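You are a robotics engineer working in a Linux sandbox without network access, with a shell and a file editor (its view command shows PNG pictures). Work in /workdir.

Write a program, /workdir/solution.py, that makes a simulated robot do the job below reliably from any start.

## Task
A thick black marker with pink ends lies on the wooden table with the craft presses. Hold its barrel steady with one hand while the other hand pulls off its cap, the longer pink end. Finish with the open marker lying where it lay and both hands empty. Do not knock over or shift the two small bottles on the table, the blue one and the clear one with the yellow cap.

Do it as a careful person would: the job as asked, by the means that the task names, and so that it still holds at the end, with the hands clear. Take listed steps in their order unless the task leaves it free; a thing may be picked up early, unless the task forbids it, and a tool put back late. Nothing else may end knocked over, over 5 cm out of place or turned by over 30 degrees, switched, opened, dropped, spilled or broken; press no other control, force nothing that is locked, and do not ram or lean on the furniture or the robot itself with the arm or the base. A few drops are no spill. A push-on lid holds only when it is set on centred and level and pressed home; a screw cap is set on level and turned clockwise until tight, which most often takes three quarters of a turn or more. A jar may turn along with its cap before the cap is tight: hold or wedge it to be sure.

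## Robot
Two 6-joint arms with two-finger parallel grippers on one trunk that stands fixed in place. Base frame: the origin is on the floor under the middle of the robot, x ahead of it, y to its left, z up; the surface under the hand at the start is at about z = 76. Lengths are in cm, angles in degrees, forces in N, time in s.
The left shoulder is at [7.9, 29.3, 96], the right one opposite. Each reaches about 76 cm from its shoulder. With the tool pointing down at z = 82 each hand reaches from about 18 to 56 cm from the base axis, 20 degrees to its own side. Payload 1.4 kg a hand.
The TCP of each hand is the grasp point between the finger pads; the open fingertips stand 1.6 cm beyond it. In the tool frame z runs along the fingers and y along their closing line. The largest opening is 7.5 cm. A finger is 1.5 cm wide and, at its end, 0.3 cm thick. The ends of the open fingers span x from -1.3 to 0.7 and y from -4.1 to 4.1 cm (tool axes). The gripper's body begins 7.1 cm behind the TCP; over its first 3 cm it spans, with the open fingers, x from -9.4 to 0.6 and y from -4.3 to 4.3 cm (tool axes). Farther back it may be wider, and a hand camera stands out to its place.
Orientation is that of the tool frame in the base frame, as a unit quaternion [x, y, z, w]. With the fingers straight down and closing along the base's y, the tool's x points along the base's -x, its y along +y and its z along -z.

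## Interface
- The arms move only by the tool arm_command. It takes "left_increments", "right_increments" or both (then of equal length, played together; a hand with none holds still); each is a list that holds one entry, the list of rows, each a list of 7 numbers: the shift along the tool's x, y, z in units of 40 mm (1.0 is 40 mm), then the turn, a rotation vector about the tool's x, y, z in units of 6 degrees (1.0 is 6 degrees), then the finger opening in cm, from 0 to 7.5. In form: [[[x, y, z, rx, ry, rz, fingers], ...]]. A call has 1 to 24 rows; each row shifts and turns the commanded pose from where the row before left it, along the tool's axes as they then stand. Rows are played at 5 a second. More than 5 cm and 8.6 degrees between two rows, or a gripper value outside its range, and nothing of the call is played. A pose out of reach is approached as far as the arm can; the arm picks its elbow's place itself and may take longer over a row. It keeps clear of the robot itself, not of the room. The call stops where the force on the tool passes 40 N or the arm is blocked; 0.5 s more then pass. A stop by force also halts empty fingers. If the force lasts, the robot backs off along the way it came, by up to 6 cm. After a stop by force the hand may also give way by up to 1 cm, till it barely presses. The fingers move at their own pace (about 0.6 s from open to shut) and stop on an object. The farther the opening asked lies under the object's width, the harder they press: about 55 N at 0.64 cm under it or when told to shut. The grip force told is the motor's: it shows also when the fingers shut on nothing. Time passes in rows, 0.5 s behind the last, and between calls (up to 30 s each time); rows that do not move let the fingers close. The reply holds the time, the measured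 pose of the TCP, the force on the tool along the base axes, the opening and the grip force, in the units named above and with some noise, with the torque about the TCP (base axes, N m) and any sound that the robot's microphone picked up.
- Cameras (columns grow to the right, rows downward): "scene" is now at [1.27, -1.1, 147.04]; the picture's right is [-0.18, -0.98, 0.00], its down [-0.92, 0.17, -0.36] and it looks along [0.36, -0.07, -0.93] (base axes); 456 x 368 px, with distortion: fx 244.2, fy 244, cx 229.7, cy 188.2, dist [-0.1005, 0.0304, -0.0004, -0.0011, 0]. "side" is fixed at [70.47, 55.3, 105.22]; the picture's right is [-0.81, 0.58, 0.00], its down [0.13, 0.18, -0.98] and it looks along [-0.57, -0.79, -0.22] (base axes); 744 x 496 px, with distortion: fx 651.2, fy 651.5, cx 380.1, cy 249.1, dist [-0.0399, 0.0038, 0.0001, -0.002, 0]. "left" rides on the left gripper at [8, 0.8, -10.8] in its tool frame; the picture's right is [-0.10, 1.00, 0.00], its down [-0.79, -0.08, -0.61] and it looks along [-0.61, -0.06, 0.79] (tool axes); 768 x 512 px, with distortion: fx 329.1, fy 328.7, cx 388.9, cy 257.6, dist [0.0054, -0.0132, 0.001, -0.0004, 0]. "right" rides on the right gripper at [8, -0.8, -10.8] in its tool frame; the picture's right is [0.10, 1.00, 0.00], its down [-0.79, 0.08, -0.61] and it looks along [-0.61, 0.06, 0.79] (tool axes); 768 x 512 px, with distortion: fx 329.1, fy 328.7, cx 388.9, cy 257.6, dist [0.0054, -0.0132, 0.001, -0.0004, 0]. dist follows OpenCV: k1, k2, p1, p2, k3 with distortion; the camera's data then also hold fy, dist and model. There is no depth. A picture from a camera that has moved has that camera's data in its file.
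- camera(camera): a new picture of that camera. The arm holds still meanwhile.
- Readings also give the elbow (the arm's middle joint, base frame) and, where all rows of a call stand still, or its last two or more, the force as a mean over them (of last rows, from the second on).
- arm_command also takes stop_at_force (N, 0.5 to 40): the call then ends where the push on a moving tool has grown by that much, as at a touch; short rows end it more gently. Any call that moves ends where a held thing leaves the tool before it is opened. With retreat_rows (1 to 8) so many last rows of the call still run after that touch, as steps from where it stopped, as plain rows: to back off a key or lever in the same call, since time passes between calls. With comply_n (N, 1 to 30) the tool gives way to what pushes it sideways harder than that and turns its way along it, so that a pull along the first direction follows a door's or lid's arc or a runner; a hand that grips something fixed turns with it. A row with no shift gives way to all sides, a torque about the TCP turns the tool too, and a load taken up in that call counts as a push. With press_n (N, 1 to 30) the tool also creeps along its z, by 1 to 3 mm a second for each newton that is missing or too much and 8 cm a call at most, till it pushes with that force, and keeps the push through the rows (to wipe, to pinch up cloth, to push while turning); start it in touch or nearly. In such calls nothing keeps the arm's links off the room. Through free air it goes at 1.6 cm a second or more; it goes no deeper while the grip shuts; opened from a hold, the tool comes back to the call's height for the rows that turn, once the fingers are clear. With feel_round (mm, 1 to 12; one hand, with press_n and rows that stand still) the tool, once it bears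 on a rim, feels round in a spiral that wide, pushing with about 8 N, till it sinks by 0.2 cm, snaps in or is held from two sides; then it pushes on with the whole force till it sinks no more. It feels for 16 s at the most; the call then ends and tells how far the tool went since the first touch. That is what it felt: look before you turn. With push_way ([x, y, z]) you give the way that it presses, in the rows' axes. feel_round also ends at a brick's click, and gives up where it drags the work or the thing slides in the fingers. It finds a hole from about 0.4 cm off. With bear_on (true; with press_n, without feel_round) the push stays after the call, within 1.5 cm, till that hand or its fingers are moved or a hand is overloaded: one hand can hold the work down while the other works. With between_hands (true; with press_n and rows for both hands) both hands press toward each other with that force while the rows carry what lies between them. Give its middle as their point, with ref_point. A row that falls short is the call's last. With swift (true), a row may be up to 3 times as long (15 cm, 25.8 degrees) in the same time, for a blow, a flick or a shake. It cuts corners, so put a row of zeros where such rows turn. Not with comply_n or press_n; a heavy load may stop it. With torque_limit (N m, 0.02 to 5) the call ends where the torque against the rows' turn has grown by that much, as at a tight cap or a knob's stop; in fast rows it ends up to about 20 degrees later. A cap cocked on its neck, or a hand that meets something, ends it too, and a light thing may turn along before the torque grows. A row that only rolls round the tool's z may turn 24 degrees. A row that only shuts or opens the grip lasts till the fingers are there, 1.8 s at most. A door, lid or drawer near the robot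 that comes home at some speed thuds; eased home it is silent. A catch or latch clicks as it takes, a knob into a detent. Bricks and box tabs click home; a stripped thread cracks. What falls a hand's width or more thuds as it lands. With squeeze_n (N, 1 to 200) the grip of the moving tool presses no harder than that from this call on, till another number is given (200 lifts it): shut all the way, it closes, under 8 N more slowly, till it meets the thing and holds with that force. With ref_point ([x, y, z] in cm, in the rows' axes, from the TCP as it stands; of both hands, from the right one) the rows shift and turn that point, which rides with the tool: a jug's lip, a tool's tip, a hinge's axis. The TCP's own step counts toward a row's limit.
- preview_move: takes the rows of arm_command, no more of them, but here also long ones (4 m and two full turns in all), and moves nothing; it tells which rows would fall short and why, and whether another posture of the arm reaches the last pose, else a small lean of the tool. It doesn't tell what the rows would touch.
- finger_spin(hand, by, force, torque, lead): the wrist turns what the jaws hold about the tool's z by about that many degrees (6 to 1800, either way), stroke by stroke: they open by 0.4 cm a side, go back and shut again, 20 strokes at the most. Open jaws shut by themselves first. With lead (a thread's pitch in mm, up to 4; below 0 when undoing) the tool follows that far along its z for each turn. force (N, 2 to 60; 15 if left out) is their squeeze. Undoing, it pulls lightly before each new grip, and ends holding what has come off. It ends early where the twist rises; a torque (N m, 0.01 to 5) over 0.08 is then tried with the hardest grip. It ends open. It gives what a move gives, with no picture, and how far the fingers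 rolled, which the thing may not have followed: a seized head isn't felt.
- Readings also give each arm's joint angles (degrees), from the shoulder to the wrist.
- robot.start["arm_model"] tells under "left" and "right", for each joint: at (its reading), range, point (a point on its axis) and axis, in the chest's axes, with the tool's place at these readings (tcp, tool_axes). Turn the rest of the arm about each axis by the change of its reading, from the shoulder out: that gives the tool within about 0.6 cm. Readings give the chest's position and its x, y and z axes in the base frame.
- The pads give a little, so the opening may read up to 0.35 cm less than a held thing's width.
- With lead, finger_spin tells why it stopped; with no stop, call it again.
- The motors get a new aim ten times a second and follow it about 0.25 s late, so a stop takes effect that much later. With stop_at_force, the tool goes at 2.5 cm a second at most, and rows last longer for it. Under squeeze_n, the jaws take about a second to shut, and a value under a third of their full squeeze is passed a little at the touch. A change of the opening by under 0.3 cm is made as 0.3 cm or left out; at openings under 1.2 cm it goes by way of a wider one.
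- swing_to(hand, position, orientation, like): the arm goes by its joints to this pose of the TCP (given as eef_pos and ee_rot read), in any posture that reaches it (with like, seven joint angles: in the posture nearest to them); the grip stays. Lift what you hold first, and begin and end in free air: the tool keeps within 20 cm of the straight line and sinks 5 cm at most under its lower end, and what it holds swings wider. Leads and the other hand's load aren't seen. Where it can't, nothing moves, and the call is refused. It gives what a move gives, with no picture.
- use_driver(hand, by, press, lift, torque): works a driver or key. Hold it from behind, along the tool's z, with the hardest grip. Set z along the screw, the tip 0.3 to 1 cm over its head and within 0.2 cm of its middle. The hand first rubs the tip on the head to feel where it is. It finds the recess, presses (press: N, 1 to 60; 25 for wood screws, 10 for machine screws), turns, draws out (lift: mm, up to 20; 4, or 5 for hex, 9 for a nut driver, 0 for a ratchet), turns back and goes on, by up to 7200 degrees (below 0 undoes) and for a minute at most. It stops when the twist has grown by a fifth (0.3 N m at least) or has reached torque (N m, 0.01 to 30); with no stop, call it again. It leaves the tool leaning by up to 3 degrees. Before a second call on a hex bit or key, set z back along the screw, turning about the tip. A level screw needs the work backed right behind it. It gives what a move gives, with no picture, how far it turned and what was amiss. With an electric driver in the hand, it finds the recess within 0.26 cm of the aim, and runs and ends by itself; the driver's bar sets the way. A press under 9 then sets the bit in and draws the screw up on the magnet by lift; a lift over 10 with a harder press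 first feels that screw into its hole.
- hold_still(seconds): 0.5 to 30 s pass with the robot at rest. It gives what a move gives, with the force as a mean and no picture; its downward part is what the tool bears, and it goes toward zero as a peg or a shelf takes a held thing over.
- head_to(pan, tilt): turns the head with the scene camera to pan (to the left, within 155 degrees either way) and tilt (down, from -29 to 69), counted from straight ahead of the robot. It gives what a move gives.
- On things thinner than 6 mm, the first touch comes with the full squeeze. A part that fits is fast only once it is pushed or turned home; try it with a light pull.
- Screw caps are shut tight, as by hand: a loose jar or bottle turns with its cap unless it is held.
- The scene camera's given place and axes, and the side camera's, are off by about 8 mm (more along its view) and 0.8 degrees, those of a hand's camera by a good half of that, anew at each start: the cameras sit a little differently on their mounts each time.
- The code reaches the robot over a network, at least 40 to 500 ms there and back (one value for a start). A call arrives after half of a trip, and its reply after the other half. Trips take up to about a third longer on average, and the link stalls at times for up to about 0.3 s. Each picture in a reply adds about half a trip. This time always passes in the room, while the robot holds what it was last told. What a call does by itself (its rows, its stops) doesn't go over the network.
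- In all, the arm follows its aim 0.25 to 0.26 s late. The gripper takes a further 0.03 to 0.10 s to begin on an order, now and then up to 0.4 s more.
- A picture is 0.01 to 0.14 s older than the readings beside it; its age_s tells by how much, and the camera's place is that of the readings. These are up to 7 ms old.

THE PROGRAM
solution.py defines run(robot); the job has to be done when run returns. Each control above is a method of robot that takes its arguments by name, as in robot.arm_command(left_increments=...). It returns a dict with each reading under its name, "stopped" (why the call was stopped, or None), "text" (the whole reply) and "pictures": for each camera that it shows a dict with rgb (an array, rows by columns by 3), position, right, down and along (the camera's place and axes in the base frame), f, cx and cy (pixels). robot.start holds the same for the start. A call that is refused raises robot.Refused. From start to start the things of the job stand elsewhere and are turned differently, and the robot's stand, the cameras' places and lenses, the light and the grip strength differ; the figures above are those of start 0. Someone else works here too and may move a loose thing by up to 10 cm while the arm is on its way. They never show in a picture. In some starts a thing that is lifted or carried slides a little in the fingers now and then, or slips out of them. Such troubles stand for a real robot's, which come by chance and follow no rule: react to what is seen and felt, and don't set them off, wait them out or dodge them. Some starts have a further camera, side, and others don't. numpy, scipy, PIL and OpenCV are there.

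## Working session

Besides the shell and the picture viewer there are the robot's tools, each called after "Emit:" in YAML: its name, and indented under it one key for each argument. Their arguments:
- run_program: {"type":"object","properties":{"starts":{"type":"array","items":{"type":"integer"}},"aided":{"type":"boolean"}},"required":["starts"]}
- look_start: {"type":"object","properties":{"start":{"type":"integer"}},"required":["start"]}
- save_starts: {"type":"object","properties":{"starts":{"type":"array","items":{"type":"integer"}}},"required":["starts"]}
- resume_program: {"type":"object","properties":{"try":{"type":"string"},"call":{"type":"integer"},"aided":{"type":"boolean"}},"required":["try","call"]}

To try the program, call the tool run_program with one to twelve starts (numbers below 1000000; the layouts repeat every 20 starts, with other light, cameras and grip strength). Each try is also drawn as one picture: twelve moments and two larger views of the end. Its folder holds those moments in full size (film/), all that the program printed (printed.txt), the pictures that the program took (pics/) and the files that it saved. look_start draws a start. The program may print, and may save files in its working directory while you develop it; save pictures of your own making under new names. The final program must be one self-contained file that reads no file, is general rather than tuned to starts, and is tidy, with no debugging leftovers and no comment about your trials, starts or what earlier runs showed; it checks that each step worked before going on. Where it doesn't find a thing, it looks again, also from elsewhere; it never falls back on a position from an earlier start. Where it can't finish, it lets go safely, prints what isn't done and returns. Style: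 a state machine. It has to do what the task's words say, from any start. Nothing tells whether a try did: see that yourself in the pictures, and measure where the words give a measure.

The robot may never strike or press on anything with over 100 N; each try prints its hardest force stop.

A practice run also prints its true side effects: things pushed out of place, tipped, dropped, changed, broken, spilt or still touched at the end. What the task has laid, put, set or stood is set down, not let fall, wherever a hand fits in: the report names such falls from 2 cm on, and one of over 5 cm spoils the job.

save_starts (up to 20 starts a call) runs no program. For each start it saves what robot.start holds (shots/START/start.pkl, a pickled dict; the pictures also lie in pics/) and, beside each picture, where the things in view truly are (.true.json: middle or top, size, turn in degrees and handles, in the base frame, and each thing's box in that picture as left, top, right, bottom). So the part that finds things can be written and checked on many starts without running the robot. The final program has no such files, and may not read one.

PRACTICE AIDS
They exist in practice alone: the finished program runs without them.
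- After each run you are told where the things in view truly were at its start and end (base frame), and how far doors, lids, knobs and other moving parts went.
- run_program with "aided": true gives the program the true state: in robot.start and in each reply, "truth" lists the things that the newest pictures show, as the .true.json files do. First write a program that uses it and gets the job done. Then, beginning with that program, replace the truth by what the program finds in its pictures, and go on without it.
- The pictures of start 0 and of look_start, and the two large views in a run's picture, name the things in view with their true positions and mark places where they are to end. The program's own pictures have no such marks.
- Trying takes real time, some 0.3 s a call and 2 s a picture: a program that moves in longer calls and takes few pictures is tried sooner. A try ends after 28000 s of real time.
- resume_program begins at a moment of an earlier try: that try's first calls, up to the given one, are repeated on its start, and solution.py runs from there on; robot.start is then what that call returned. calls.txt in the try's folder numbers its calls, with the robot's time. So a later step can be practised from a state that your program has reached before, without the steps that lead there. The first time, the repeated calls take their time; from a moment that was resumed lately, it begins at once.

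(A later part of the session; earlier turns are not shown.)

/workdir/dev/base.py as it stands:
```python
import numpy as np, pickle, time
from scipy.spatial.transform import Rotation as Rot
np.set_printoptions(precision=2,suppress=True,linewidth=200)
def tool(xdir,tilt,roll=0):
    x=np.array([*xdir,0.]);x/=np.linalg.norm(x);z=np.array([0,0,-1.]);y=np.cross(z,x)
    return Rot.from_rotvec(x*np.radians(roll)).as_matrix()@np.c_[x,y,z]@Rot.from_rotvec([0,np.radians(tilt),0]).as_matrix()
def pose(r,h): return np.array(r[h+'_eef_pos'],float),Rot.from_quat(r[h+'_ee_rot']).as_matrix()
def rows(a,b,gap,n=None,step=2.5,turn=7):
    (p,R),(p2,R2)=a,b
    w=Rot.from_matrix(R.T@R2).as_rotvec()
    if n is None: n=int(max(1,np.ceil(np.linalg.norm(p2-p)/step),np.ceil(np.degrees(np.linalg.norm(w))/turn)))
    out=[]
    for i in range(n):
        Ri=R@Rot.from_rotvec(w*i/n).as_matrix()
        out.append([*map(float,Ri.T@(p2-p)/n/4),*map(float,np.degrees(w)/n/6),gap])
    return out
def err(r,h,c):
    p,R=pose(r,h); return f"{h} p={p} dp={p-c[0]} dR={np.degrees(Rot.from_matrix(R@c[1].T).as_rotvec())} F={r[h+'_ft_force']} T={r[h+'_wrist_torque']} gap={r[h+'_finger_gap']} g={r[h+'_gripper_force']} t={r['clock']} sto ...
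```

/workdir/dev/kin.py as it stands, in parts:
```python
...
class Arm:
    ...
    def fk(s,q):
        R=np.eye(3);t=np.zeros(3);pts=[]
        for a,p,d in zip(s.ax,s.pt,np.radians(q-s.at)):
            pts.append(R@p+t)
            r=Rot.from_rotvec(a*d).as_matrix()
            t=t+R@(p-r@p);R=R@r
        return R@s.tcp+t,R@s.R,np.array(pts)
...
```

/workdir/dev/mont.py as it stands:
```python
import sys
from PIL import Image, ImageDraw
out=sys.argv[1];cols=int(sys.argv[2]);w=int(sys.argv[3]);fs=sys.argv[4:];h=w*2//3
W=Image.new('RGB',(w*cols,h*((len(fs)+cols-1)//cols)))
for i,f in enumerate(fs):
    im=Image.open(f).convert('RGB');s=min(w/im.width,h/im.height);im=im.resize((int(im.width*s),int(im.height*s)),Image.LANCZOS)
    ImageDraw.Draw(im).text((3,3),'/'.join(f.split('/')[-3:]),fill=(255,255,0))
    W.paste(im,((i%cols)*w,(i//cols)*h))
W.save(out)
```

```bash
cd /workdir; cat > dev/vis.py <<'E'
import cv2
from scipy import ndimage
from scipy.optimize import least_squares
UP=np.array([0,0,1.])
def unit(v): return np.asarray(v,float)/np.linalg.norm(v)
class View:
    def __init__(s,p):
        s.rgb=p['rgb'];s.pos=np.array(p['position'],float)
        s.R=Rot.from_matrix(np.array([p['right'],p['down'],p['along']],float).T).as_matrix()
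        s.K=np.array([[p['f'],0,p['cx']],[0,p.get('fy',p['f']),p['cy']],[0,0,1.]]);s.dist=np.array(p.get('dist',np.zeros(5)),float)
    def px(s,P): return cv2.projectPoints((np.asarray(P,float).reshape(-1,3)-s.pos)@s.R,np.zeros(3),np.zeros(3),s.K,s.dist)[0].reshape(-1,2)
    def norm(s,uv): return cv2.undistortPoints(np.asarray(uv,float).reshape(-1,1,2),s.K,s.dist).reshape(-1,2)
def apex(rgb,uv):
    u,v=np.round(uv).astype(int)
    g=cv2.GaussianBlur(rgb[v-40:v+60,u-45:u+46,0].astype(np.float32),(0,0),0.8)
    lo=np.percentile(g,8);hi=np.percentile(g[:60],60)
    big=cv2.resize(g,None,fx=4,fy=4,interpolation=cv2.INTER_LINEAR)
    n,lab=cv2.connectedComponents((big<0.6*lo+0.4*hi).astype(np.uint8))
    bot=lab[-1][lab[-1]>0]
    if not len(bot): return None
    m=lab==np.bincount(bot).argmax()
    top=np.argmax(m.any(1))
    if top==0 or top+64>=len(m) or m[top+32].sum()>4*17: return None
    return np.array([(np.nonzero(m[top+12])[0].mean()+.5)/4-.5+u-45,top/4-.5+v-40])
def calib(V,p,R,gap):
    tips=p+np.array([[.6,-gap/2-.19,1.6],[.6,gap/2+.19,1.6]])@R.T
    a=[apex(V.rgb,x) for x in V.px(tips)]
    if any(x is None for x in a): return None
    r=least_squares(lambda d:(V.px(tips-R@d)-a).ravel(),np.zeros(3))
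    return r.x
def pinkmap(rgb):
    im=rgb.astype(np.float32)
    r,g,b=im[...,0],im[...,1],im[...,2]
    wood=(r>g*1.08)&(g>b*1.15)&(g>60)&(r<g*1.7)&(r<250)
    w=np.median(im[wood],0)
    n=np.cross(w,[1,1,1]);n/=-n[1]
    return cv2.GaussianBlur(im@n.astype(np.float32),(0,0),0.6)
def blobs(V):
    p=pinkmap(V.rgb);n,lab,st,cen=cv2.connectedComponentsWithStats((p>16).astype(np.uint8));out=[]
    for i in range(1,n):
        x,y,w,h,a=st[i]
        if a<8 or x<4 or y<4 or x+w+4>p.shape[1] or y+h+4>p.shape[0]: continue
        sub=p[y-4:y+h+4,x-4:x+w+4];m=lab[y-4:y+h+4,x-4:x+w+4]==i
        core=ndimage.binary_erosion(m,iterations=2)
        lev=np.median(sub[core]) if core.sum()>4 else sub[m].max()
        big=cv2.resize(sub*ndimage.binary_dilation(m,iterations=2),None,fx=4,fy=4,interpolation=cv2.INTER_LINEAR)
        cs=cv2.findContours((big>lev/2).astype(np.uint8),cv2.RETR_EXTERNAL,cv2.CHAIN_APPROX_NONE)[0]
        if not cs: continue
        c=max(cs,key=len)[:,0];c=c[np.linspace(0,len(c),60,endpoint=False).astype(int)]
        out.append((cen[i],V.norm((c+.5)/4-.5+[x-4,y-4])))
    return out
ANG=np.linspace(0,2*np.pi,32,endpoint=False)
def sd(pts,o,d,s0,s1,r):
    e1=unit(np.cross(d,[0.9,0.3,0.2]));e2=np.cross(d,e1)
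    ring=r*(np.outer(np.cos(ANG),e1)+np.outer(np.sin(ANG),e2))
    P=np.vstack([o+d*s0+ring,o+d*s1+ring]);q=P[:,:2]/P[:,2:]
    h=q[cv2.convexHull(q.astype(np.float32),returnPoints=False)[:,0]]
    e=np.roll(h,-1,0)-h;n=np.c_[e[:,1],-e[:,0]];n/=np.linalg.norm(n,axis=1)[:,None]+1e-12
    return (pts@n.T-(h*n).sum(1)).max(1)
def resid(o,d,tail,cap):
    t1,c0,rt,rb,rc,bias=1.46,9.31,.91,.91,.982,.22
    cam=-o@d
    a=sd(tail,o,d,0,t1,rt);b=sd(cap,o,d,c0,12.7,rc)
    if cam>t1: a=np.maximum(a,-sd(tail,o,d,t1,c0,rb))
    if cam<c0: b=np.maximum(b,-sd(cap,o,d,t1,c0,rb))
    return np.r_[a,b]*329-bias
def fit(V,o,d):
    B=blobs(V);uv=V.px([o+.7*d,o+11*d])
    best=min(((np.linalg.norm(a[0]-b[0]-uv[0]+uv[1])*2+np.linalg.norm(a[0]-uv[0]),a,b) for a in B for b in B if a is not b),key=lambda x:x[0])
    side=unit(np.cross(UP,d))
    def P(x): return o+x[:3],unit(d+x[3]*side+x[4]*UP)
    def f(x):
        a,b=P(x);return resid((a-V.pos)@V.R,b@V.R,best[1][1],best[2][1])
    r=least_squares(f,np.zeros(5),loss='soft_l1',f_scale=.5,x_scale=[1,1,1,.1,.1])
    return (*P(r.x),r.fun.std())
E
cat dev/base.py dev/vis.py > solution.py; cat >> solution.py <<'E'
def run(robot):
    st={'r':robot.start}
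    log=[]
    def show(tag):
        r=st['r']
        print(tag,'t',r['clock'],'stop',r['stopped'])
        for h in('left','right'):
            p,R=pose(r,h);print('    ',h,p,'z',R[:,2],'F',r[h+'_ft_force'],'T',r[h+'_wrist_torque'],'gap',r[h+'_finger_gap'],r[h+'_gripper_force'])
    def cmd(rws,**kw):
        st['r']=robot.arm_command(**{h+'_increments':[v] for h,v in rws.items()},**kw);log.append((rws,st['r']))
    def go(tg,gap,n=None,**kw):
        if n is None: n=max(len(rows(pose(st['r'],h),tg[h],gap,step=1.5,turn=5)) for h in tg)+1
        cmd({h:rows(pose(st['r'],h),tg[h],gap,n=n) for h in tg},**kw)
    def shift(ds,gap,n,**kw):
        go({h:(pose(st['r'],h)[0]+d,pose(st['r'],h)[1]) for h,d in ds.items()},gap,n,**kw)
    def pic(c):
        r=robot.camera(camera=c);log.append((c,r));return r
    def truth(r): return [(t['name'],t['centre'],t['yaw'],t['tilt']) for t in r['truth'] if 'marker' in t['name']]
    c=np.array([t['centre'] for t in robot.start['truth'] if t['name']=='art marker'][0])
    M={h:(c-[0,6.0,0.05],np.array([0,1.,0])) for h in('left','right')}
    S={'left':(11.75,1),'right':(2.3,-1)}
    def target(h,hgt,out=0,tilt=36):
        o,d=M[h];s,sg=S[h];up=unit(UP-d*(UP@d));t=np.radians(tilt)
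        x=np.cos(t)*sg*d-np.sin(t)*up;z=-np.cos(t)*up-np.sin(t)*sg*d
        return o+d*(s+sg*out)+up*(hgt+1.68-.95),np.c_[x,np.cross(z,x),z]
    off={}
    go({h:target(h,16,6) for h in S},7.5)
    def look(h):
        r=pic(h);V=View(r['pictures'][h]);p,R=pose(st['r'],h)
        k=calib(V,p,R,st['r'][h+'_finger_gap'])
        if h not in off: off[h]=k
        V.pos=V.pos+R@off[h]
        o,d,e=fit(V,*M[h]);M[h]=(o,d);tp,tR=target(h,0)
        print('look',h,'mount',R.T@(V.pos-p)-off[h],'cal',k,'o',o,'d',np.degrees(d[[0,2]]),'rms %.2f'%e,'err',tp-p,np.degrees(Rot.from_matrix(tR@R.T).as_rotvec()),truth(r))
    for hgt,out,gap in((10,3,7.5),(4,1,4.5),(1.2,0,4.5)):
        for h in S: look(h)
        go({h:target(h,hgt,out) for h in S},gap);show('hover')
    for h in S: look(h)
    go({h:target(h,1.2,0) for h in S},4.5);show('hover')
    for h in('right','left'):
        shift({h:[0,0,-2.2]},4.5,11,stop_at_force=4);show('touch')
        look(h)
        shift({h:[0,0,0]},0,2);show('grip')
        look(h)
    pic('side');pic('scene')
    for k in range(12):
        shift({'left':[0,.5,0],'right':[0,-.5,0]},0,3);show('pull %d'%k)
        print(truth(pic('side')))
        if pose(st['r'],'left')[0][1]-pose(st['r'],'right')[0][1]>14.5: break
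    for c in('left','right','scene'): pic(c)
    shift({'left':[0,0,0],'right':[0,0,0]},4.5,2);show('open')
    shift({'left':[0,0,8],'right':[0,0,8]},4.5,8);show('up')
    for c in('left','right','scene','side'): print(truth(pic(c)))
    pickle.dump(log,open('log.pkl','wb'))
E
```

```text
(no output)
```

Emit:
run_program:
  starts: [0]
  aided: true

```text
start 0: the program ran to its end; ended at 45 s after 56 calls; force stops 0; side effects: none; picture: runs/003_start0/film.png
truly, at the start (base frame, cm): art marker middle [33.0, 1.1, 77.0], turned 180.0 degrees; ink refill bottle middle [31.5, -39.9, 82.4], turned 53.0 degrees; sample bottle middle [39.0, 20.0, 80.1], turned 180.0 degrees; lid middle [39.0, 20.0, 83.8], turned 180.0 degrees; marker cap middle [33.0, 6.2, 77.0], turned 180.0 degrees; gift tag middle [52.0, 21.0, 76.0], turned -94.0 degrees; stamp card middle [52.0, 33.0, 76.0], turned -89.0 degrees; mushroom postcard middle [55.0, 7.5, 76.0], turned -180.0 degrees; lid middle [31.5, -39.9, 88.3], turned 53.0 degrees; gift tag middle [63.0, 21.0, 76.0], turned -85.0 degrees; carded strawberry bag middle [55.0, -19.5, 76.2], turned -91.0 degrees; cat postcard middle [55.0, -5.0, 76.0], turned 179.0 degrees; stamp card middle [63.0, 33.0, 76.0], turned -93.0 degrees; red ink pad middle [51.0, 48.0, 76.7], turned -90.0 degrees; carded bear bag middle [55.0, -32.0, 76.2], turned -92.0 degrees; thank you stamp middle [62.0, 48.0, 79.7], turned -90.0 degrees
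truly, at the end (base frame, cm): art marker middle [35.6, 4.1, 76.9], turned 180.0 degrees; ink refill bottle middle [31.5, -39.9, 82.4], turned 53.0 degrees; sample bottle middle [39.0, 20.0, 80.1], turned 180.0 degrees; lid middle [39.0, 20.0, 83.8], turned 180.0 degrees; marker cap middle [35.7, 9.2, 77.0], turned 180.0 degrees; gift tag middle [52.0, 21.0, 76.0], turned -94.0 degrees; mushroom postcard middle [55.0, 7.5, 76.0], turned -180.0 degrees; cat postcard middle [55.0, -5.0, 76.0], turned 179.0 degrees; carded strawberry bag middle [55.0, -19.5, 76.2], turned -91.0 degrees; stamp card middle [52.0, 33.0, 76.0], turned -89.0 degrees; lid middle [31.5, -39.9, 88.3], turned 53.0 degrees; gift tag middle [63.0, 21.0, 76.0], turned -85.0 degrees; carded bear bag middle [55.0, -32.0, 76.2], turned -92.0 degrees; stamp card middle [63.0, 33.0, 76.0], turned -93.0 degrees; red ink pad middle [51.0, 48.0, 76.7], turned -90.0 degrees; heart badge middle [50.5, -46.5, 76.3], turned 161.0 degrees
top None
     left [33.36  7.91 79.92] z [-0.02 -0.6  -0.8 ] F [2.1, -9.3, -0.6] T [0.09, -0.01, 0.32] gap 1.83 54.6
     right [33.29 -5.38 78.3 ] z [-0.    0.55 -0.83] F [2.7, 8.7, -2.5] T [-0.34, 0.07, -0.45] gap 1.72 54.6
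[('art marker', [33.3, 1.3, 78.1], 178.0, 87), ('marker cap', [33.4, 6.4, 78.3], 177.0, 88)]
pull 8 t 35.0 stop None
     left [33.58  8.02 80.26] z [-0.01 -0.61 -0.79] F [-2.5, -9.8, 2.3] T [0.17, 0.01, 0.39] gap 1.83 54.9
     right [33.55 -5.45 78.59] z [ 0.    0.57 -0.82] F [2.4, 9.6, -3.5] T [-0.45, 0.08, -0.54] gap 1.72 54.7
[('art marker', [33.6, 1.3, 78.4], 178.0, 87), ('marker cap', [33.7, 6.5, 78.7], 177.0, 87)]
pull 9 t 36.6 stop None
     left [33.72  8.14 80.47] z [-0.01 -0.62 -0.78] F [2.7, -11.8, -0.8] T [0.16, 0.0, 0.44] gap 1.83 55.2
     right [33.77 -5.46 78.75] z [ 0.01  0.58 -0.81] F [3.0, 11.3, -3.2] T [-0.45, 0.06, -0.55] gap 1.72 55.1
[('art marker', [33.8, 1.4, 78.6], 178.0, 87), ('marker cap', [33.8, 6.5, 78.9], 178.0, 88)]
pull 10 t 38.1 stop None
     left [33.8   8.24 80.75] z [-0.01 -0.64 -0.77] F [2.2, -12.5, -1.3] T [0.02, -0.03, 0.47] gap 1.83 55.0
     right [33.9  -5.46 79.21] z [ 0.01  0.59 -0.8 ] F [3.2, 12.9, -2.2] T [-0.37, 0.0, -0.64] gap 1.72 55.7
[('art marker', [33.9, 1.4, 79.0], 178.0, 88), ('marker cap', [34.0, 6.5, 79.2], 178.0, 88)]
pull 11 t 39.7 stop None
     left [33.95  8.35 80.98] z [-0.01 -0.65 -0.76] F [0.4, -13.2, -0.2] T [0.09, -0.06, 0.54] gap 1.83 55.2
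     right [34.11 -5.49 79.45] z [ 0.02  0.61 -0.79] F [4.2, 14.2, -3.7] T [-0.38, 0.07, -0.68] gap 1.72 54.9
[('art marker', [34.1, 1.5, 79.3], 179.0, 88), ('marker cap', [34.1, 6.6, 79.5], 178.0, 88)]
open t 42.0 stop None
     left [33.11 12.73 79.27] z [-0.01 -0.52 -0.85] F [0.9, 0.3, 1.0] T [-0.1, 0.05, 0.0] gap 4.54 0.0
     right [31.89 -9.48 77.83] z [-0.04  0.5  -0.86] F [-0.6, 0.2, -0.2] T [0.07, -0.01, -0.04] gap 4.54 0.0
up t 44.3 stop None
     left [32.63 12.9  86.52] z [-0.02 -0.51 -0.86] F [0.6, 0.9, -2.2] T [-0.06, -0.03, -0.04] gap 4.54 0.0
     right [31.67 -9.69 85.41] z [-0.05  0.49 -0.87] F [-1.6, -0.9, -1.2] T [0.04, 0.0, 0.01] gap 4.54 0.1
[('art marker', [35.6, 4.1, 76.9], 180.0, 90), ('marker cap', [35.7, 9.2, 77.0], 180.0, 90)]
[('art marker', [35.6, 4.1, 76.9], 180.0, 90), ('marker cap', [35.7, 9.2, 77.0], 180.0, 90)]
[('art marker', [35.6, 4.1, 76.9], 180.0, 90), ('marker cap', [35.7, 9.2, 77.0], 180.0, 90)]
[('art marker', [35.6, 4.1, 76.9], 180.0, 90), ('marker cap', [35.7, 9.2, 77.0], 180.0, 90)]
```

```bash
cd /workdir; head -62 runs/003_start0/printed.txt | sed "s/('art marker', /M/; s/('marker cap', /C/" | cut -c1-250; ls runs/003_start0/pics/*.png | xargs -n1 basename | tr '\n' ' '
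```

```text
look left mount [  8.04   0.66 -10.71] cal [-1.81  0.49  2.47] o [34.05 -8.87 77.22] d [-0.88 -1.31] rms 0.22 err [  0.65  -9.95 -15.98] [-1.67  0.19  0.73] [M[33.0, 1.1, 77.0], 180.0, 90), C[33.0, 6.2, 77.0], 180.0, 90)]
look right mount [  7.95  -0.83 -10.69] cal [-1.66 -0.64  2.02] o [33.09 -2.25 76.15] d [1.02 0.29] rms 0.30 err [  0.14   8.6  -17.22] [ 0.37  0.28 -0.84] [M[33.0, 1.1, 77.0], 180.0, 90), C[33.0, 6.2, 77.0], 180.0, 90)]
hover t 7.9 stop None
     left [33.89  6.06 87.95] z [ 0.01 -0.62 -0.78] F [0.1, 1.2, 1.5] T [-0.02, 0.07, -0.06] gap 7.5 0.0
     right [33.21 -3.06 86.91] z [ 0.   0.6 -0.8] F [-0.3, -1.3, 2.4] T [-0.04, 0.06, 0.05] gap 7.5 0.0
look left mount [  8.07   0.67 -10.77] cal [ 0.24 -0.36 -0.04] o [33.69 -8.74 77.31] d [-0.38 -1.24] rms 0.21 err [ -0.28  -3.03 -10.17] [ 1.07  0.26 -0.39] [M[33.0, 1.1, 77.0], 180.0, 90), C[33.0, 6.2, 77.0], 180.0, 90)]
look right mount [  7.92  -0.81 -10.73] cal [ 0.36 -0.02 -0.23] o [33.23 -2.38 76.37] d [ 0.63 -0.29] rms 0.28 err [ 0.05  2.98 -9.82] [-1.14 -0.12  0.01] [M[33.0, 1.1, 77.0], 180.0, 90), C[33.0, 6.2, 77.0], 180.0, 90)]
hover t 10.4 stop None
     left [32.85  6.19 81.01] z [-0.01 -0.56 -0.83] F [-0.9, 9.4, 2.0] T [-0.74, 0.24, -0.31] gap 4.49 0.0
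     right [32.06 -3.52 79.89] z [-0.03  0.52 -0.86] F [0.8, -7.8, 2.9] T [0.63, -0.09, 0.25] gap 4.51 0.6
look left mount [  8.04   0.7  -10.75] cal [ 0.3  -0.38 -0.15] o [33.66 -8.46 77.01] d [-0.54 -1.76] rms 0.25 err [ 0.7  -2.88 -3.63] [-3.95 -1.93 -0.77] [M[33.0, 1.1, 77.0], 180.0, 90), C[33.0, 6.2, 77.0], 180.0, 90)]
look right mount [  7.96  -0.81 -10.7 ] cal [ 0.37 -0.02 -0.3 ] o [33.42 -2.39 75.99] d [0.73 0.19] rms 0.41 err [ 1.39  3.43 -3.16] [ 5.13 -3.03  0.59] [M[33.0, 1.1, 77.0], 180.0, 90), C[33.0, 6.2, 77.0], 180.0, 90)]
hover t 12.3 stop None
     left [32.97  6.56 78.87] z [-0.01 -0.53 -0.85] F [6.2, 13.1, 2.5] T [-1.61, 0.37, -0.56] gap 4.47 0.1
     right [32.1  -3.44 77.61] z [-0.04  0.51 -0.86] F [-5.4, -18.1, 4.1] T [1.57, -0.4, 0.49] gap 4.49 0.0
look left mount [  8.04   0.71 -10.74] cal [ 0.26 -0.38 -0.14] o [33.74 -8.63 76.94] d [-0.6 -2.5] rms 0.88 err [ 0.65 -3.42 -1.71] [-6.64 -2.06 -1.27] [M[33.0, 1.1, 77.0], 180.0, 90), C[33.0, 6.2, 77.0], 180.0, 90)]
look right mount [  7.93  -0.81 -10.71] cal None o [33.47 -1.33 75.28] d [1.01 2.81] rms 1.51 err [ 1.41  4.37 -1.49] [ 8.42 -3.64  0.31] [M[33.0, 1.1, 77.0], 180.0, 90), C[33.0, 6.2, 77.0], 180.0, 90)]
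hover t 13.9 stop stopped in row 2 (left hand): the arm was blocked (hand on the other arm); the commanded pose is now the measured one
     left [32.88  7.06 78.7 ] z [-0.01 -0.51 -0.86] F [0.3, 0.0, 0.0] T [0.1, 0.01, -0.01] gap 4.49 0.0
     right [31.99 -3.75 77.64] z [-0.04  0.49 -0.87] F [0.5, -0.9, 0.9] T [-0.1, 0.05, 0.02] gap 4.49 0.0
touch t 15.1 stop stopped in row 3 (right hand): the force on the tool changed by as much as was asked; the commanded pose now lies on the row's line, as far along as the tool got
     left [32.89  7.14 78.67] z [-0.01 -0.51 -0.86] F [1.0, 0.0, 0.4] T [0.05, -0.01, -0.01] gap 4.49 0.1
     right [32.09 -3.77 77.58] z [-0.04  0.49 -0.87] F [0.9, 0.9, -0.1] T [-0.02, -0.03, -0.03] gap 4.49 0.1
look right mount [  7.94  -0.84 -10.7 ] cal None o [33.57 -1.57 75.13] d [0.63 2.53] rms 1.53 err [ 1.5   4.47 -1.62] [ 8.92 -3.45  0.5 ] [M[33.0, 1.1, 77.0], 180.0, 90), C[33.0, 6.2, 77.0], 180.0, 90)]
grip t 16.9 stop None
     left [32.9   7.14 78.67] z [-0.01 -0.51 -0.86] F [1.1, 0.5, 0.7] T [-0.02, 0.02, -0.01] gap 4.49 0.0
     right [32.1  -3.75 77.57] z [-0.04  0.49 -0.87] F [1.0, 1.4, 0.2] T [-0.02, -0.01, 0.03] gap 1.74 54.9
look right mount [  7.94  -0.84 -10.72] cal [-0.67 -0.    1.11] o [32.6  -1.91 75.41] d [1.78 1.86] rms 1.76 err [ 0.57  4.11 -1.35] [ 8.22 -3.52 -0.63] [M[32.2, 1.1, 77.0], 179.0, 89), C[32.3, 6.3, 77.1], 179.0, 89)]
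touch t 18.4 stop stopped in row 3 (left hand): the force on the tool changed by as much as was asked (hand on the other arm); the commanded pose now lies on the row's line, as far along as the tool got
     left [32.94  7.19 78.66] z [-0.01 -0.51 -0.86] F [-2.2, 0.5, 0.6] T [-0.02, -0.04, 0.05] gap 4.49 0.2
     right [32.11 -3.76 77.57] z [-0.04  0.49 -0.87] F [0.1, 0.2, -0.1] T [0.06, -0.02, 0.0] gap 1.74 55.3
look left mount [  8.01   0.67 -10.74] cal [ 0.31 -0.35 -0.18] o [  2.41 -48.38  74.75] d [7.72 4.9 ] rms 1.52 err [-28.95 -44.03  -2.17] [-0.81 -1.95 -9.83] [M[32.2, 1.1, 77.0], 179.0, 89), C[32.3, 6.3, 77.1], 179.0, 89)]
grip t 20.1 stop None
     left [32.51  7.15 78.65] z [-0.03 -0.5  -0.86] F [-0.3, 0.8, 0.7] T [0.0, 0.03, 0.01] gap 1.83 54.9
     right [32.41 -3.78 77.58] z [-0.02  0.49 -0.87] F [0.2, -1.1, -0.2] T [-0.01, -0.05, -0.08] gap 1.74 55.0
look left mount [  8.03   0.67 -10.76] cal [-0.27 -0.36  0.6 ] o [ -3.76 -63.46  73.1 ] d [-5.67  3.08] rms 1.57 err [-37.43 -58.97  -4.19] [-2.5  -2.96  3.82] [M[32.6, 1.1, 77.0], 178.0, 89), C[32.7, 6.2, 77.1], 178.0, 89)]
pull 0 t 22.3 stop None
     left [32.6   7.24 78.63] z [-0.02 -0.51 -0.86] F [2.2, -3.3, 0.3] T [0.15, 0.04, 0.11] gap 1.83 54.8
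     right [32.53 -3.96 77.58] z [-0.02  0.49 -0.87] F [1.9, 4.2, -0.3] T [-0.19, 0.05, -0.15] gap 1.74 54.9
[M[32.6, 1.1, 77.0], 178.0, 89), C[32.7, 6.2, 77.1], 178.0, 89)]
pull 1 t 23.9 stop None
     left [32.7   7.24 78.72] z [-0.02 -0.52 -0.85] F [1.5, -4.6, -0.3] T [0.21, 0.04, 0.17] gap 1.83 55.2
     right [32.59 -4.03 77.58] z [-0.02  0.5  -0.87] F [3.3, 5.0, -0.7] T [-0.35, 0.12, -0.25] gap 1.74 55.5
[M[32.6, 1.0, 77.0], 178.0, 89), C[32.8, 6.1, 77.1], 178.0, 89)]
pull 2 t 25.6 stop None
     left [32.9   7.21 78.92] z [-0.02 -0.54 -0.84] F [1.9, -6.1, -0.8] T [0.17, 0.02, 0.25] gap 1.83 55.0
     right [32.8  -4.2  77.61] z [-0.02  0.51 -0.86] F [3.1, 7.6, -0.4] T [-0.27, 0.01, -0.34] gap 1.74 54.8
[M[32.8, 0.9, 77.1], 178.0, 88), C[32.9, 6.0, 77.3], 178.0, 88)]
pull 3 t 27.2 stop None
     left [32.87  7.97 78.84] z [-0.03 -0.54 -0.84] F [0.0, -3.5, -2.2] T [-0.02, -0.03, 0.11] gap 1.83 54.6
     right [32.71 -4.93 77.53] z [-0.02  0.52 -0.86] F [1.6, 3.5, 0.3] T [-0.06, 0.0, -0.12] gap 1.74 55.5
[M[32.8, 1.6, 77.1], 178.0, 88), C[32.9, 6.8, 77.2], 178.0, 88)]
pull 4 t 28.8 stop None
     left [32.92  8.   78.98] z [-0.02 -0.54 -0.84] F [3.2, -7.1, -1.9] T [0.19, 0.11, 0.23] gap 1.83 55.3
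     right [32.78 -4.95 77.63] z [-0.02  0.52 -0.85] F [2.9, 6.2, -0.3] T [-0.26, 0.01, -0.27] gap 1.72 54.8
[M[32.8, 1.6, 77.2], 178.0, 88), C[33.0, 6.8, 77.4], 178.0, 89)]
pull 5 t 30.3 stop None
     left [33.06  7.88 79.32] z [-0.02 -0.56 -0.83] F [2.1, -6.5, 0.2] T [0.14, 0.02, 0.23] gap 1.83 55.2
     right [32.91 -5.17 77.9 ] z [-0.01  0.53 -0.85] F [3.5, 6.9, -2.4] T [-0.33, 0.06, -0.32] gap 1.72 54.9
[M[32.9, 1.5, 77.6], 178.0, 88), C[33.1, 6.6, 77.7], 177.0, 88)]
pull 6 t 31.9 stop None
     left [33.2   7.9  79.66] z [-0.02 -0.58 -0.81] F [3.4, -9.5, -1.6] T [0.02, 0.05, 0.21] gap 1.83 55.5
000_left.png 000_right.png 000_scene.png 000_side.png 002_left.png 004_right.png 006_left.png 007_right.png 010_left.png 011_right.png 013_left.png 014_right.png 017_right.png 020_right.png 022_left.png 024_left.png 025_side.png 026_scene.png 028_side.png 030_side.png 032_side.png 035_side.png 037_side.png 039_side.png 041_side.png 044_side.png 046_side.png 048_side.png 050_side.png 053_side.png 054_left.png 055_right.png 056_scene.png 059_left.png 060_right.png 061_scene.png 062_side.png 
```

```bash
cd /workdir/runs/003_start0/pics; python3 /workdir/dev/mont.py /tmp/m.png 3 600 002_left.png 022_left.png 020_right.png 025_side.png 053_side.png 055_right.png
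```

```text
(no output)
```

View /tmp/m.png

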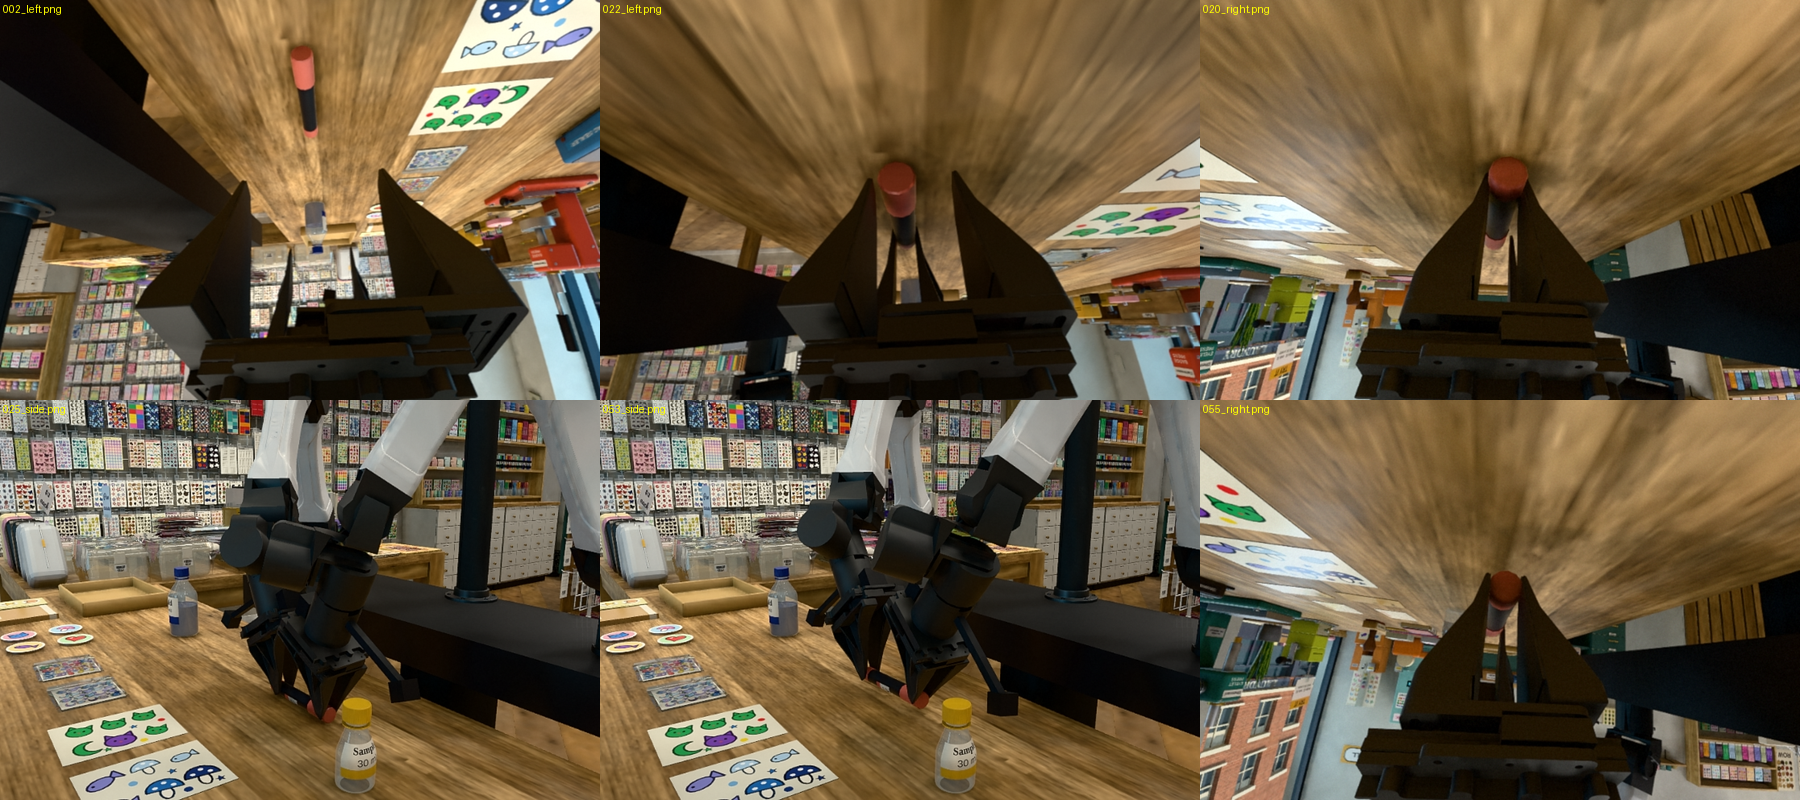

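```bash
cd /workdir; cat > dev/t6.py <<'E'
import sys; sys.path.insert(0,'dev')
from kin import *
np.set_printoptions(precision=2,suppress=True,linewidth=200)
st=pickle.load(open('shots/0/start.pkl','rb'))
log=[r for a,r in pickle.load(open('runs/003_start0/log.pkl','rb')) if 'clock' in r]
def jac(A,q):
    p,R,_=A.fk(q);J=np.zeros((6,6))
    for i in range(6):
        d=np.zeros(6);d[i]=.01;p2,R2,_=A.fk(q+d)
        J[:3,i]=(p2-p)/100/np.radians(.01);J[3:,i]=Rot.from_matrix(R2@R.T).as_rotvec()/np.radians(.01)
    return J
for h in('left','right'):
    A=Arm(st,h);Q=lambda r:np.array(r[h+'_joint angles'])[A.idx]
    a,b=log[-3],log[-2]
    J=jac(A,Q(a));tau=J.T@np.r_[a[h+'_ft_force'],a[h+'_wrist_torque']]
    dq=Q(a)-Q(b)
    print(h,'q',Q(a),'dq',dq,'tau',tau,'k',tau/np.radians(dq))
    print('  fk err',A.fk(Q(a))[0]-a[h+'_eef_pos'])
E
python3 dev/t6.py
```

```text
left q [ 26.8  19.2 128.7  11.4  54.1 -57.5] dq [ 2.6  0.  -1.5 -5.5 -7.3  2.1] tau [ 3.06 -0.9  -2.49 -1.41 -1.36  0.34] k [67.48  -inf 94.93 14.72 10.68  9.36]
  fk err [-0.   -0.02  0.02]
right q [ 32.7  23.5 126.1   7.   59.7 -50.9] dq [ 1.9  0.2 -2.2 -7.  -3.4  2.6] tau [ 2.28 -0.3  -3.4  -2.02 -0.6   0.4 ] k [ 68.76 -85.66  88.58  16.56  10.12   8.74]
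  fk err [-0.01  0.01  0.03]/workdir/dev/t6.py:17: RuntimeWarning: divide by zero encountered in divide
  print(h,'q',Q(a),'dq',dq,'tau',tau,'k',tau/np.radians(dq))
```

```bash
cd /workdir; cat dev/base.py dev/vis.py > /tmp/lib.py; cat > dev/t7.py <<'E'
import sys; sys.path.insert(0,'/tmp')
from lib import *
log=pickle.load(open('runs/003_start0/log.pkl','rb'))
off={'left':np.array([.27,-.37,-.12]),'right':np.array([.36,-.02,-.26])}
last=None;n=0;ims=[]
for a,r in log:
    if 'clock' in r: last=r;continue
    if a in off:
        n+=1
        if n>8: continue
        V=View(r['pictures'][a]);p,R=pose(last,a);V.pos+=R@off[a]
        o,d,e=fit(V,np.array([33,-5.,77]),np.array([0,1.,0]))
        print(a,p,'o',o,np.degrees(d[[0,2]]),round(e,2),'s of tcp %.2f'%((p-o)@d),'tilt %.1f'%np.degrees(np.arcsin(abs(R[:,2]@d))),'h',(p-o-d*((p-o)@d)))
E
python3 dev/t7.py; python3 -c "
from PIL import Image
W=Image.new('RGB',(1700,900))
W.paste(Image.open('/workdir/runs/003_start0/pics/025_side.png').crop((250,110,550,430)).resize((843,900),Image.LANCZOS),(0,0))
W.paste(Image.open('/workdir/runs/003_start0/pics/053_side.png').crop((230,110,530,430)).resize((843,900),Image.LANCZOS),(850,0))
W=W.point(lambda v:int(255*(v/255)**0.6))
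W.save('/tmp/z.png')"
```

```text
left [33.21 12.84 93.66] o [33.18 -5.68 78.11] [-0.88 -1.31] 0.22 s of tcp 18.16 tilt 34.3 h [ 0.31  0.37 15.96]
right [32.99 -8.55 94.11] o [32.45 -5.21 76.81] [1.02 0.29] 0.3 s of tcp -3.24 tilt 35.6 h [ 0.59 -0.1  17.32]
left [33.89  6.06 87.95] o [32.79 -5.52 78.05] [-0.4  -1.23] 0.21 s of tcp 11.35 tilt 37.1 h [ 1.18  0.23 10.15]
right [33.21 -3.06 86.91] o [32.58 -5.36 76.98] [ 0.63 -0.29] 0.28 s of tcp 2.25 tilt 37.1 h [0.61 0.04 9.94]
left [32.85  6.19 81.01] o [32.76 -5.32 78.04] [-0.54 -1.76] 0.25 s of tcp 11.41 tilt 32.0 h [0.2  0.1  3.32]
right [32.06 -3.52 79.89] o [32.77 -5.27 76.93] [0.73 0.19] 0.41 s of tcp 1.75 tilt 30.8 h [-0.74 -0.    2.95]
left [32.97  6.56 78.87] o [32.83 -5.53 78.07] [-0.66 -2.5 ] 0.88 s of tcp 12.04 tilt 29.3 h [0.28 0.06 1.32]
right [32.1  -3.44 77.61] o [32.83 -4.2  76.26] [1.01 2.81] 1.51 s of tcp 0.81 tilt 27.5 h [-0.74 -0.05  1.31]
```

View /tmp/z.png

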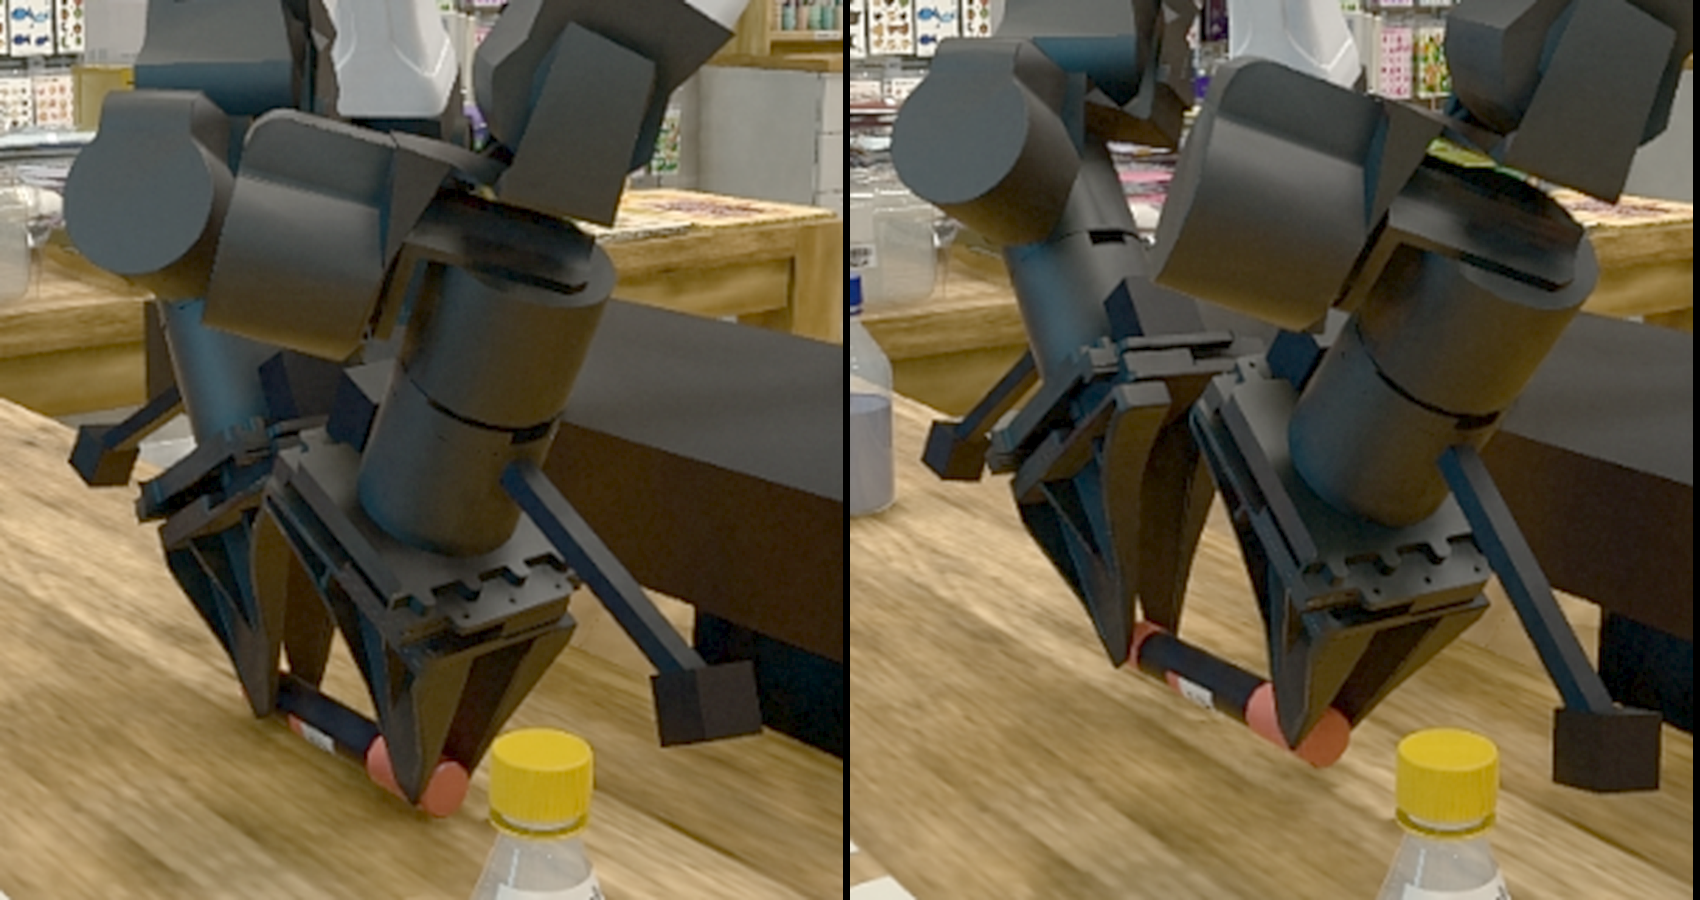

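```bash
cd /workdir; cat > dev/exp_common.py <<'E'
IDX=[0,1,3,4,5,6]
class Kin:
    def __init__(s,start,hand):
        m=start['arm_model'][hand]
        s.at=np.array(m['at'])[IDX]; s.rng=np.array(m['range'])[IDX]
        s.pt=np.array(m['point'])[IDX]+start['chest position']; s.ax=np.array([unit(m['axis'][i]) for i in IDX])
        s.tcp=np.array(m['tcp'])+start['chest position']; s.R=Rot.from_matrix(np.array(m['tool_axes']).T).as_matrix()
    def fk(s,q):
        R=np.eye(3);t=np.zeros(3);pts=[];axs=[]
        for a,p,d in zip(s.ax,s.pt,np.radians(q-s.at)):
            pts.append(R@p+t);axs.append(R@a)
            r=Rot.from_rotvec(a*d).as_matrix()
            t=t+R@(p-r@p);R=R@r
        return R@s.tcp+t,R@s.R,np.array(pts),np.array(axs)
    def loaded(s,q,F,K=np.array([80,80,80,14,10,10.])):
        p,R,pts,axs=s.fk(q)
        tau=np.cross(axs,(p-pts)/100)@F
        return s.fk(q+np.degrees(tau/K))[:2]
class X:
    def __init__(s,robot):
        s.robot=robot;s.r=robot.start;s.log=[];s.off={};s.gap={'left':7.5,'right':7.5}
        s.kin={h:Kin(s.r,h) for h in s.gap}
        c=np.array([t['centre'] for t in robot.start['truth'] if t['name']=='art marker'][0]);s.c=c
        s.M={h:(c-[0,6.0,0.05],np.array([0,1.,0])) for h in s.gap}
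        s.S={'left':(11.75,1),'right':(2.5,-1)}
        for h in s.gap: s.cal(h,View(s.r['pictures'][h]))
    def cal(s,h,V):
        k=calib(V,*pose(s.r,h),s.r[h+'_finger_gap'])
        if k is not None and np.linalg.norm(k)<1.8 and s.r[h+'_finger_gap']>4: s.off.setdefault(h,[]).append(k)
    def q(s,h): return np.array(s.r[h+'_joint angles'])[IDX]
    def show(s,tag,hs=('left','right')):
        r=s.r
        print(tag,'t',r['clock'],r['stopped'] or '',[l for l in r['text'].split('\n') if 'sound' in l or 'heard' in l])
        for h in hs:
            p,R=pose(r,h);print('    ',h,p,'z',R[:,2],'F',r[h+'_ft_force'],'T',r[h+'_wrist_torque'],'gap',r[h+'_finger_gap'],r[h+'_gripper_force'])
    def cmd(s,rws,**kw):
        s.r=s.robot.arm_command(**{h+'_increments':[v] for h,v in rws.items()},**kw);s.log.append((rws,s.r))
    def go(s,tg,n=None,frm=None,**kw):
        frm=frm or {h:pose(s.r,h) for h in tg}
        if n is None: n=min(24,max(len(rows(frm[h],tg[h],0,step=1.5,turn=5)) for h in tg)+1)
        s.cmd({h:rows(frm[h],tg[h],s.gap[h],n=n) for h in tg},**kw)
    def shift(s,ds,n,**kw): s.go({h:(pose(s.r,h)[0]+d,pose(s.r,h)[1]) for h,d in ds.items()},n,**kw)
    def pic(s,c):
        r=s.robot.camera(camera=c);s.log.append((c,r));return r
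    def truth(s,r): return [(t['name'][-3:],t['centre'],t['yaw'],t['tilt']) for t in r['truth'] if 'marker' in t['name']]
    def target(s,h,hgt,out=0,tilt=40):
        o,d=s.M[h];a,sg=s.S[h];up=unit(UP-d*(UP@d));t=np.radians(tilt)
        x=np.cos(t)*sg*d-np.sin(t)*up;z=-np.cos(t)*up-np.sin(t)*sg*d
        return o+d*(a+sg*out)+up*(hgt+1.6*np.cos(t)+.65*np.sin(t)-.95),np.c_[x,np.cross(z,x),z]
    def look(s,h):
        r=s.pic(h);V=View(r['pictures'][h]);p,R=pose(s.r,h);s.cal(h,V)
        V.pos=V.pos+R@np.median(s.off.get(h,[np.zeros(3)]),0)
        o,d,e=fit(V,*s.M[h])
        if e<.6: s.M[h]=(o,d)
        tp,tR=s.target(h,0)
        print('look',h,'o',o,'d',np.degrees(d[[0,2]]),'rms %.2f'%e,'err',tp-p,np.degrees(Rot.from_matrix(tR@R.T).as_rotvec()),s.truth(r)[:1])
E
cat dev/base.py dev/vis.py dev/exp_common.py > solution.py; cat >> solution.py <<'E'
def run(robot):
    x=X(robot);H=('left','right')
    x.go({h:(np.r_[pose(x.r,h)[0][:2],102],pose(x.r,h)[1]) for h in H})
    x.go({h:x.target(h,19,5) for h in H})
    for h in H: x.look(h)
    x.go({h:x.target(h,9,1) for h in H})
    x.gap={h:4.5 for h in H}
    for hgt,out in((3,.3),(1.2,0)):
        for h in H: x.look(h)
        x.go({h:x.target(h,hgt,out) for h in H})
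    x.go({h:x.target(h,1.2,0) for h in H});x.show('hover')
    for h in('right','left'):
        x.shift({h:[0,0,-2.4]},12,stop_at_force=4);x.show('touch',[h]);print(x.target(h,0)[0])
        x.gap[h]=0;x.shift({h:[0,0,0]},2);x.show('grip',[h])
    x.shift({h:[0,0,17] for h in H},14);x.show('up')
    print(x.truth(x.pic('side')))
    q={h:x.q(h) for h in H};frm={h:x.kin[h].fk(q[h])[:2] for h in H}
    sep=np.linalg.norm(frm['left'][0]-frm['right'][0])
    for F in range(4,44,2):
        tg={h:x.kin[h].loaded(q[h],np.array([0,F*x.S[h][1],0])) for h in H}
        x.go(tg,4,frm);frm=tg;x.show('pull %d'%F)
        if np.linalg.norm(pose(x.r,'left')[0]-pose(x.r,'right')[0])>sep+6 or x.r['stopped']: break
    for c in('left','right','side'): print(x.truth(x.pic(c)))
    print(x.r['text'])
    pickle.dump(x.log,open('log.pkl','wb'))
E
```

```text
(no output)
```

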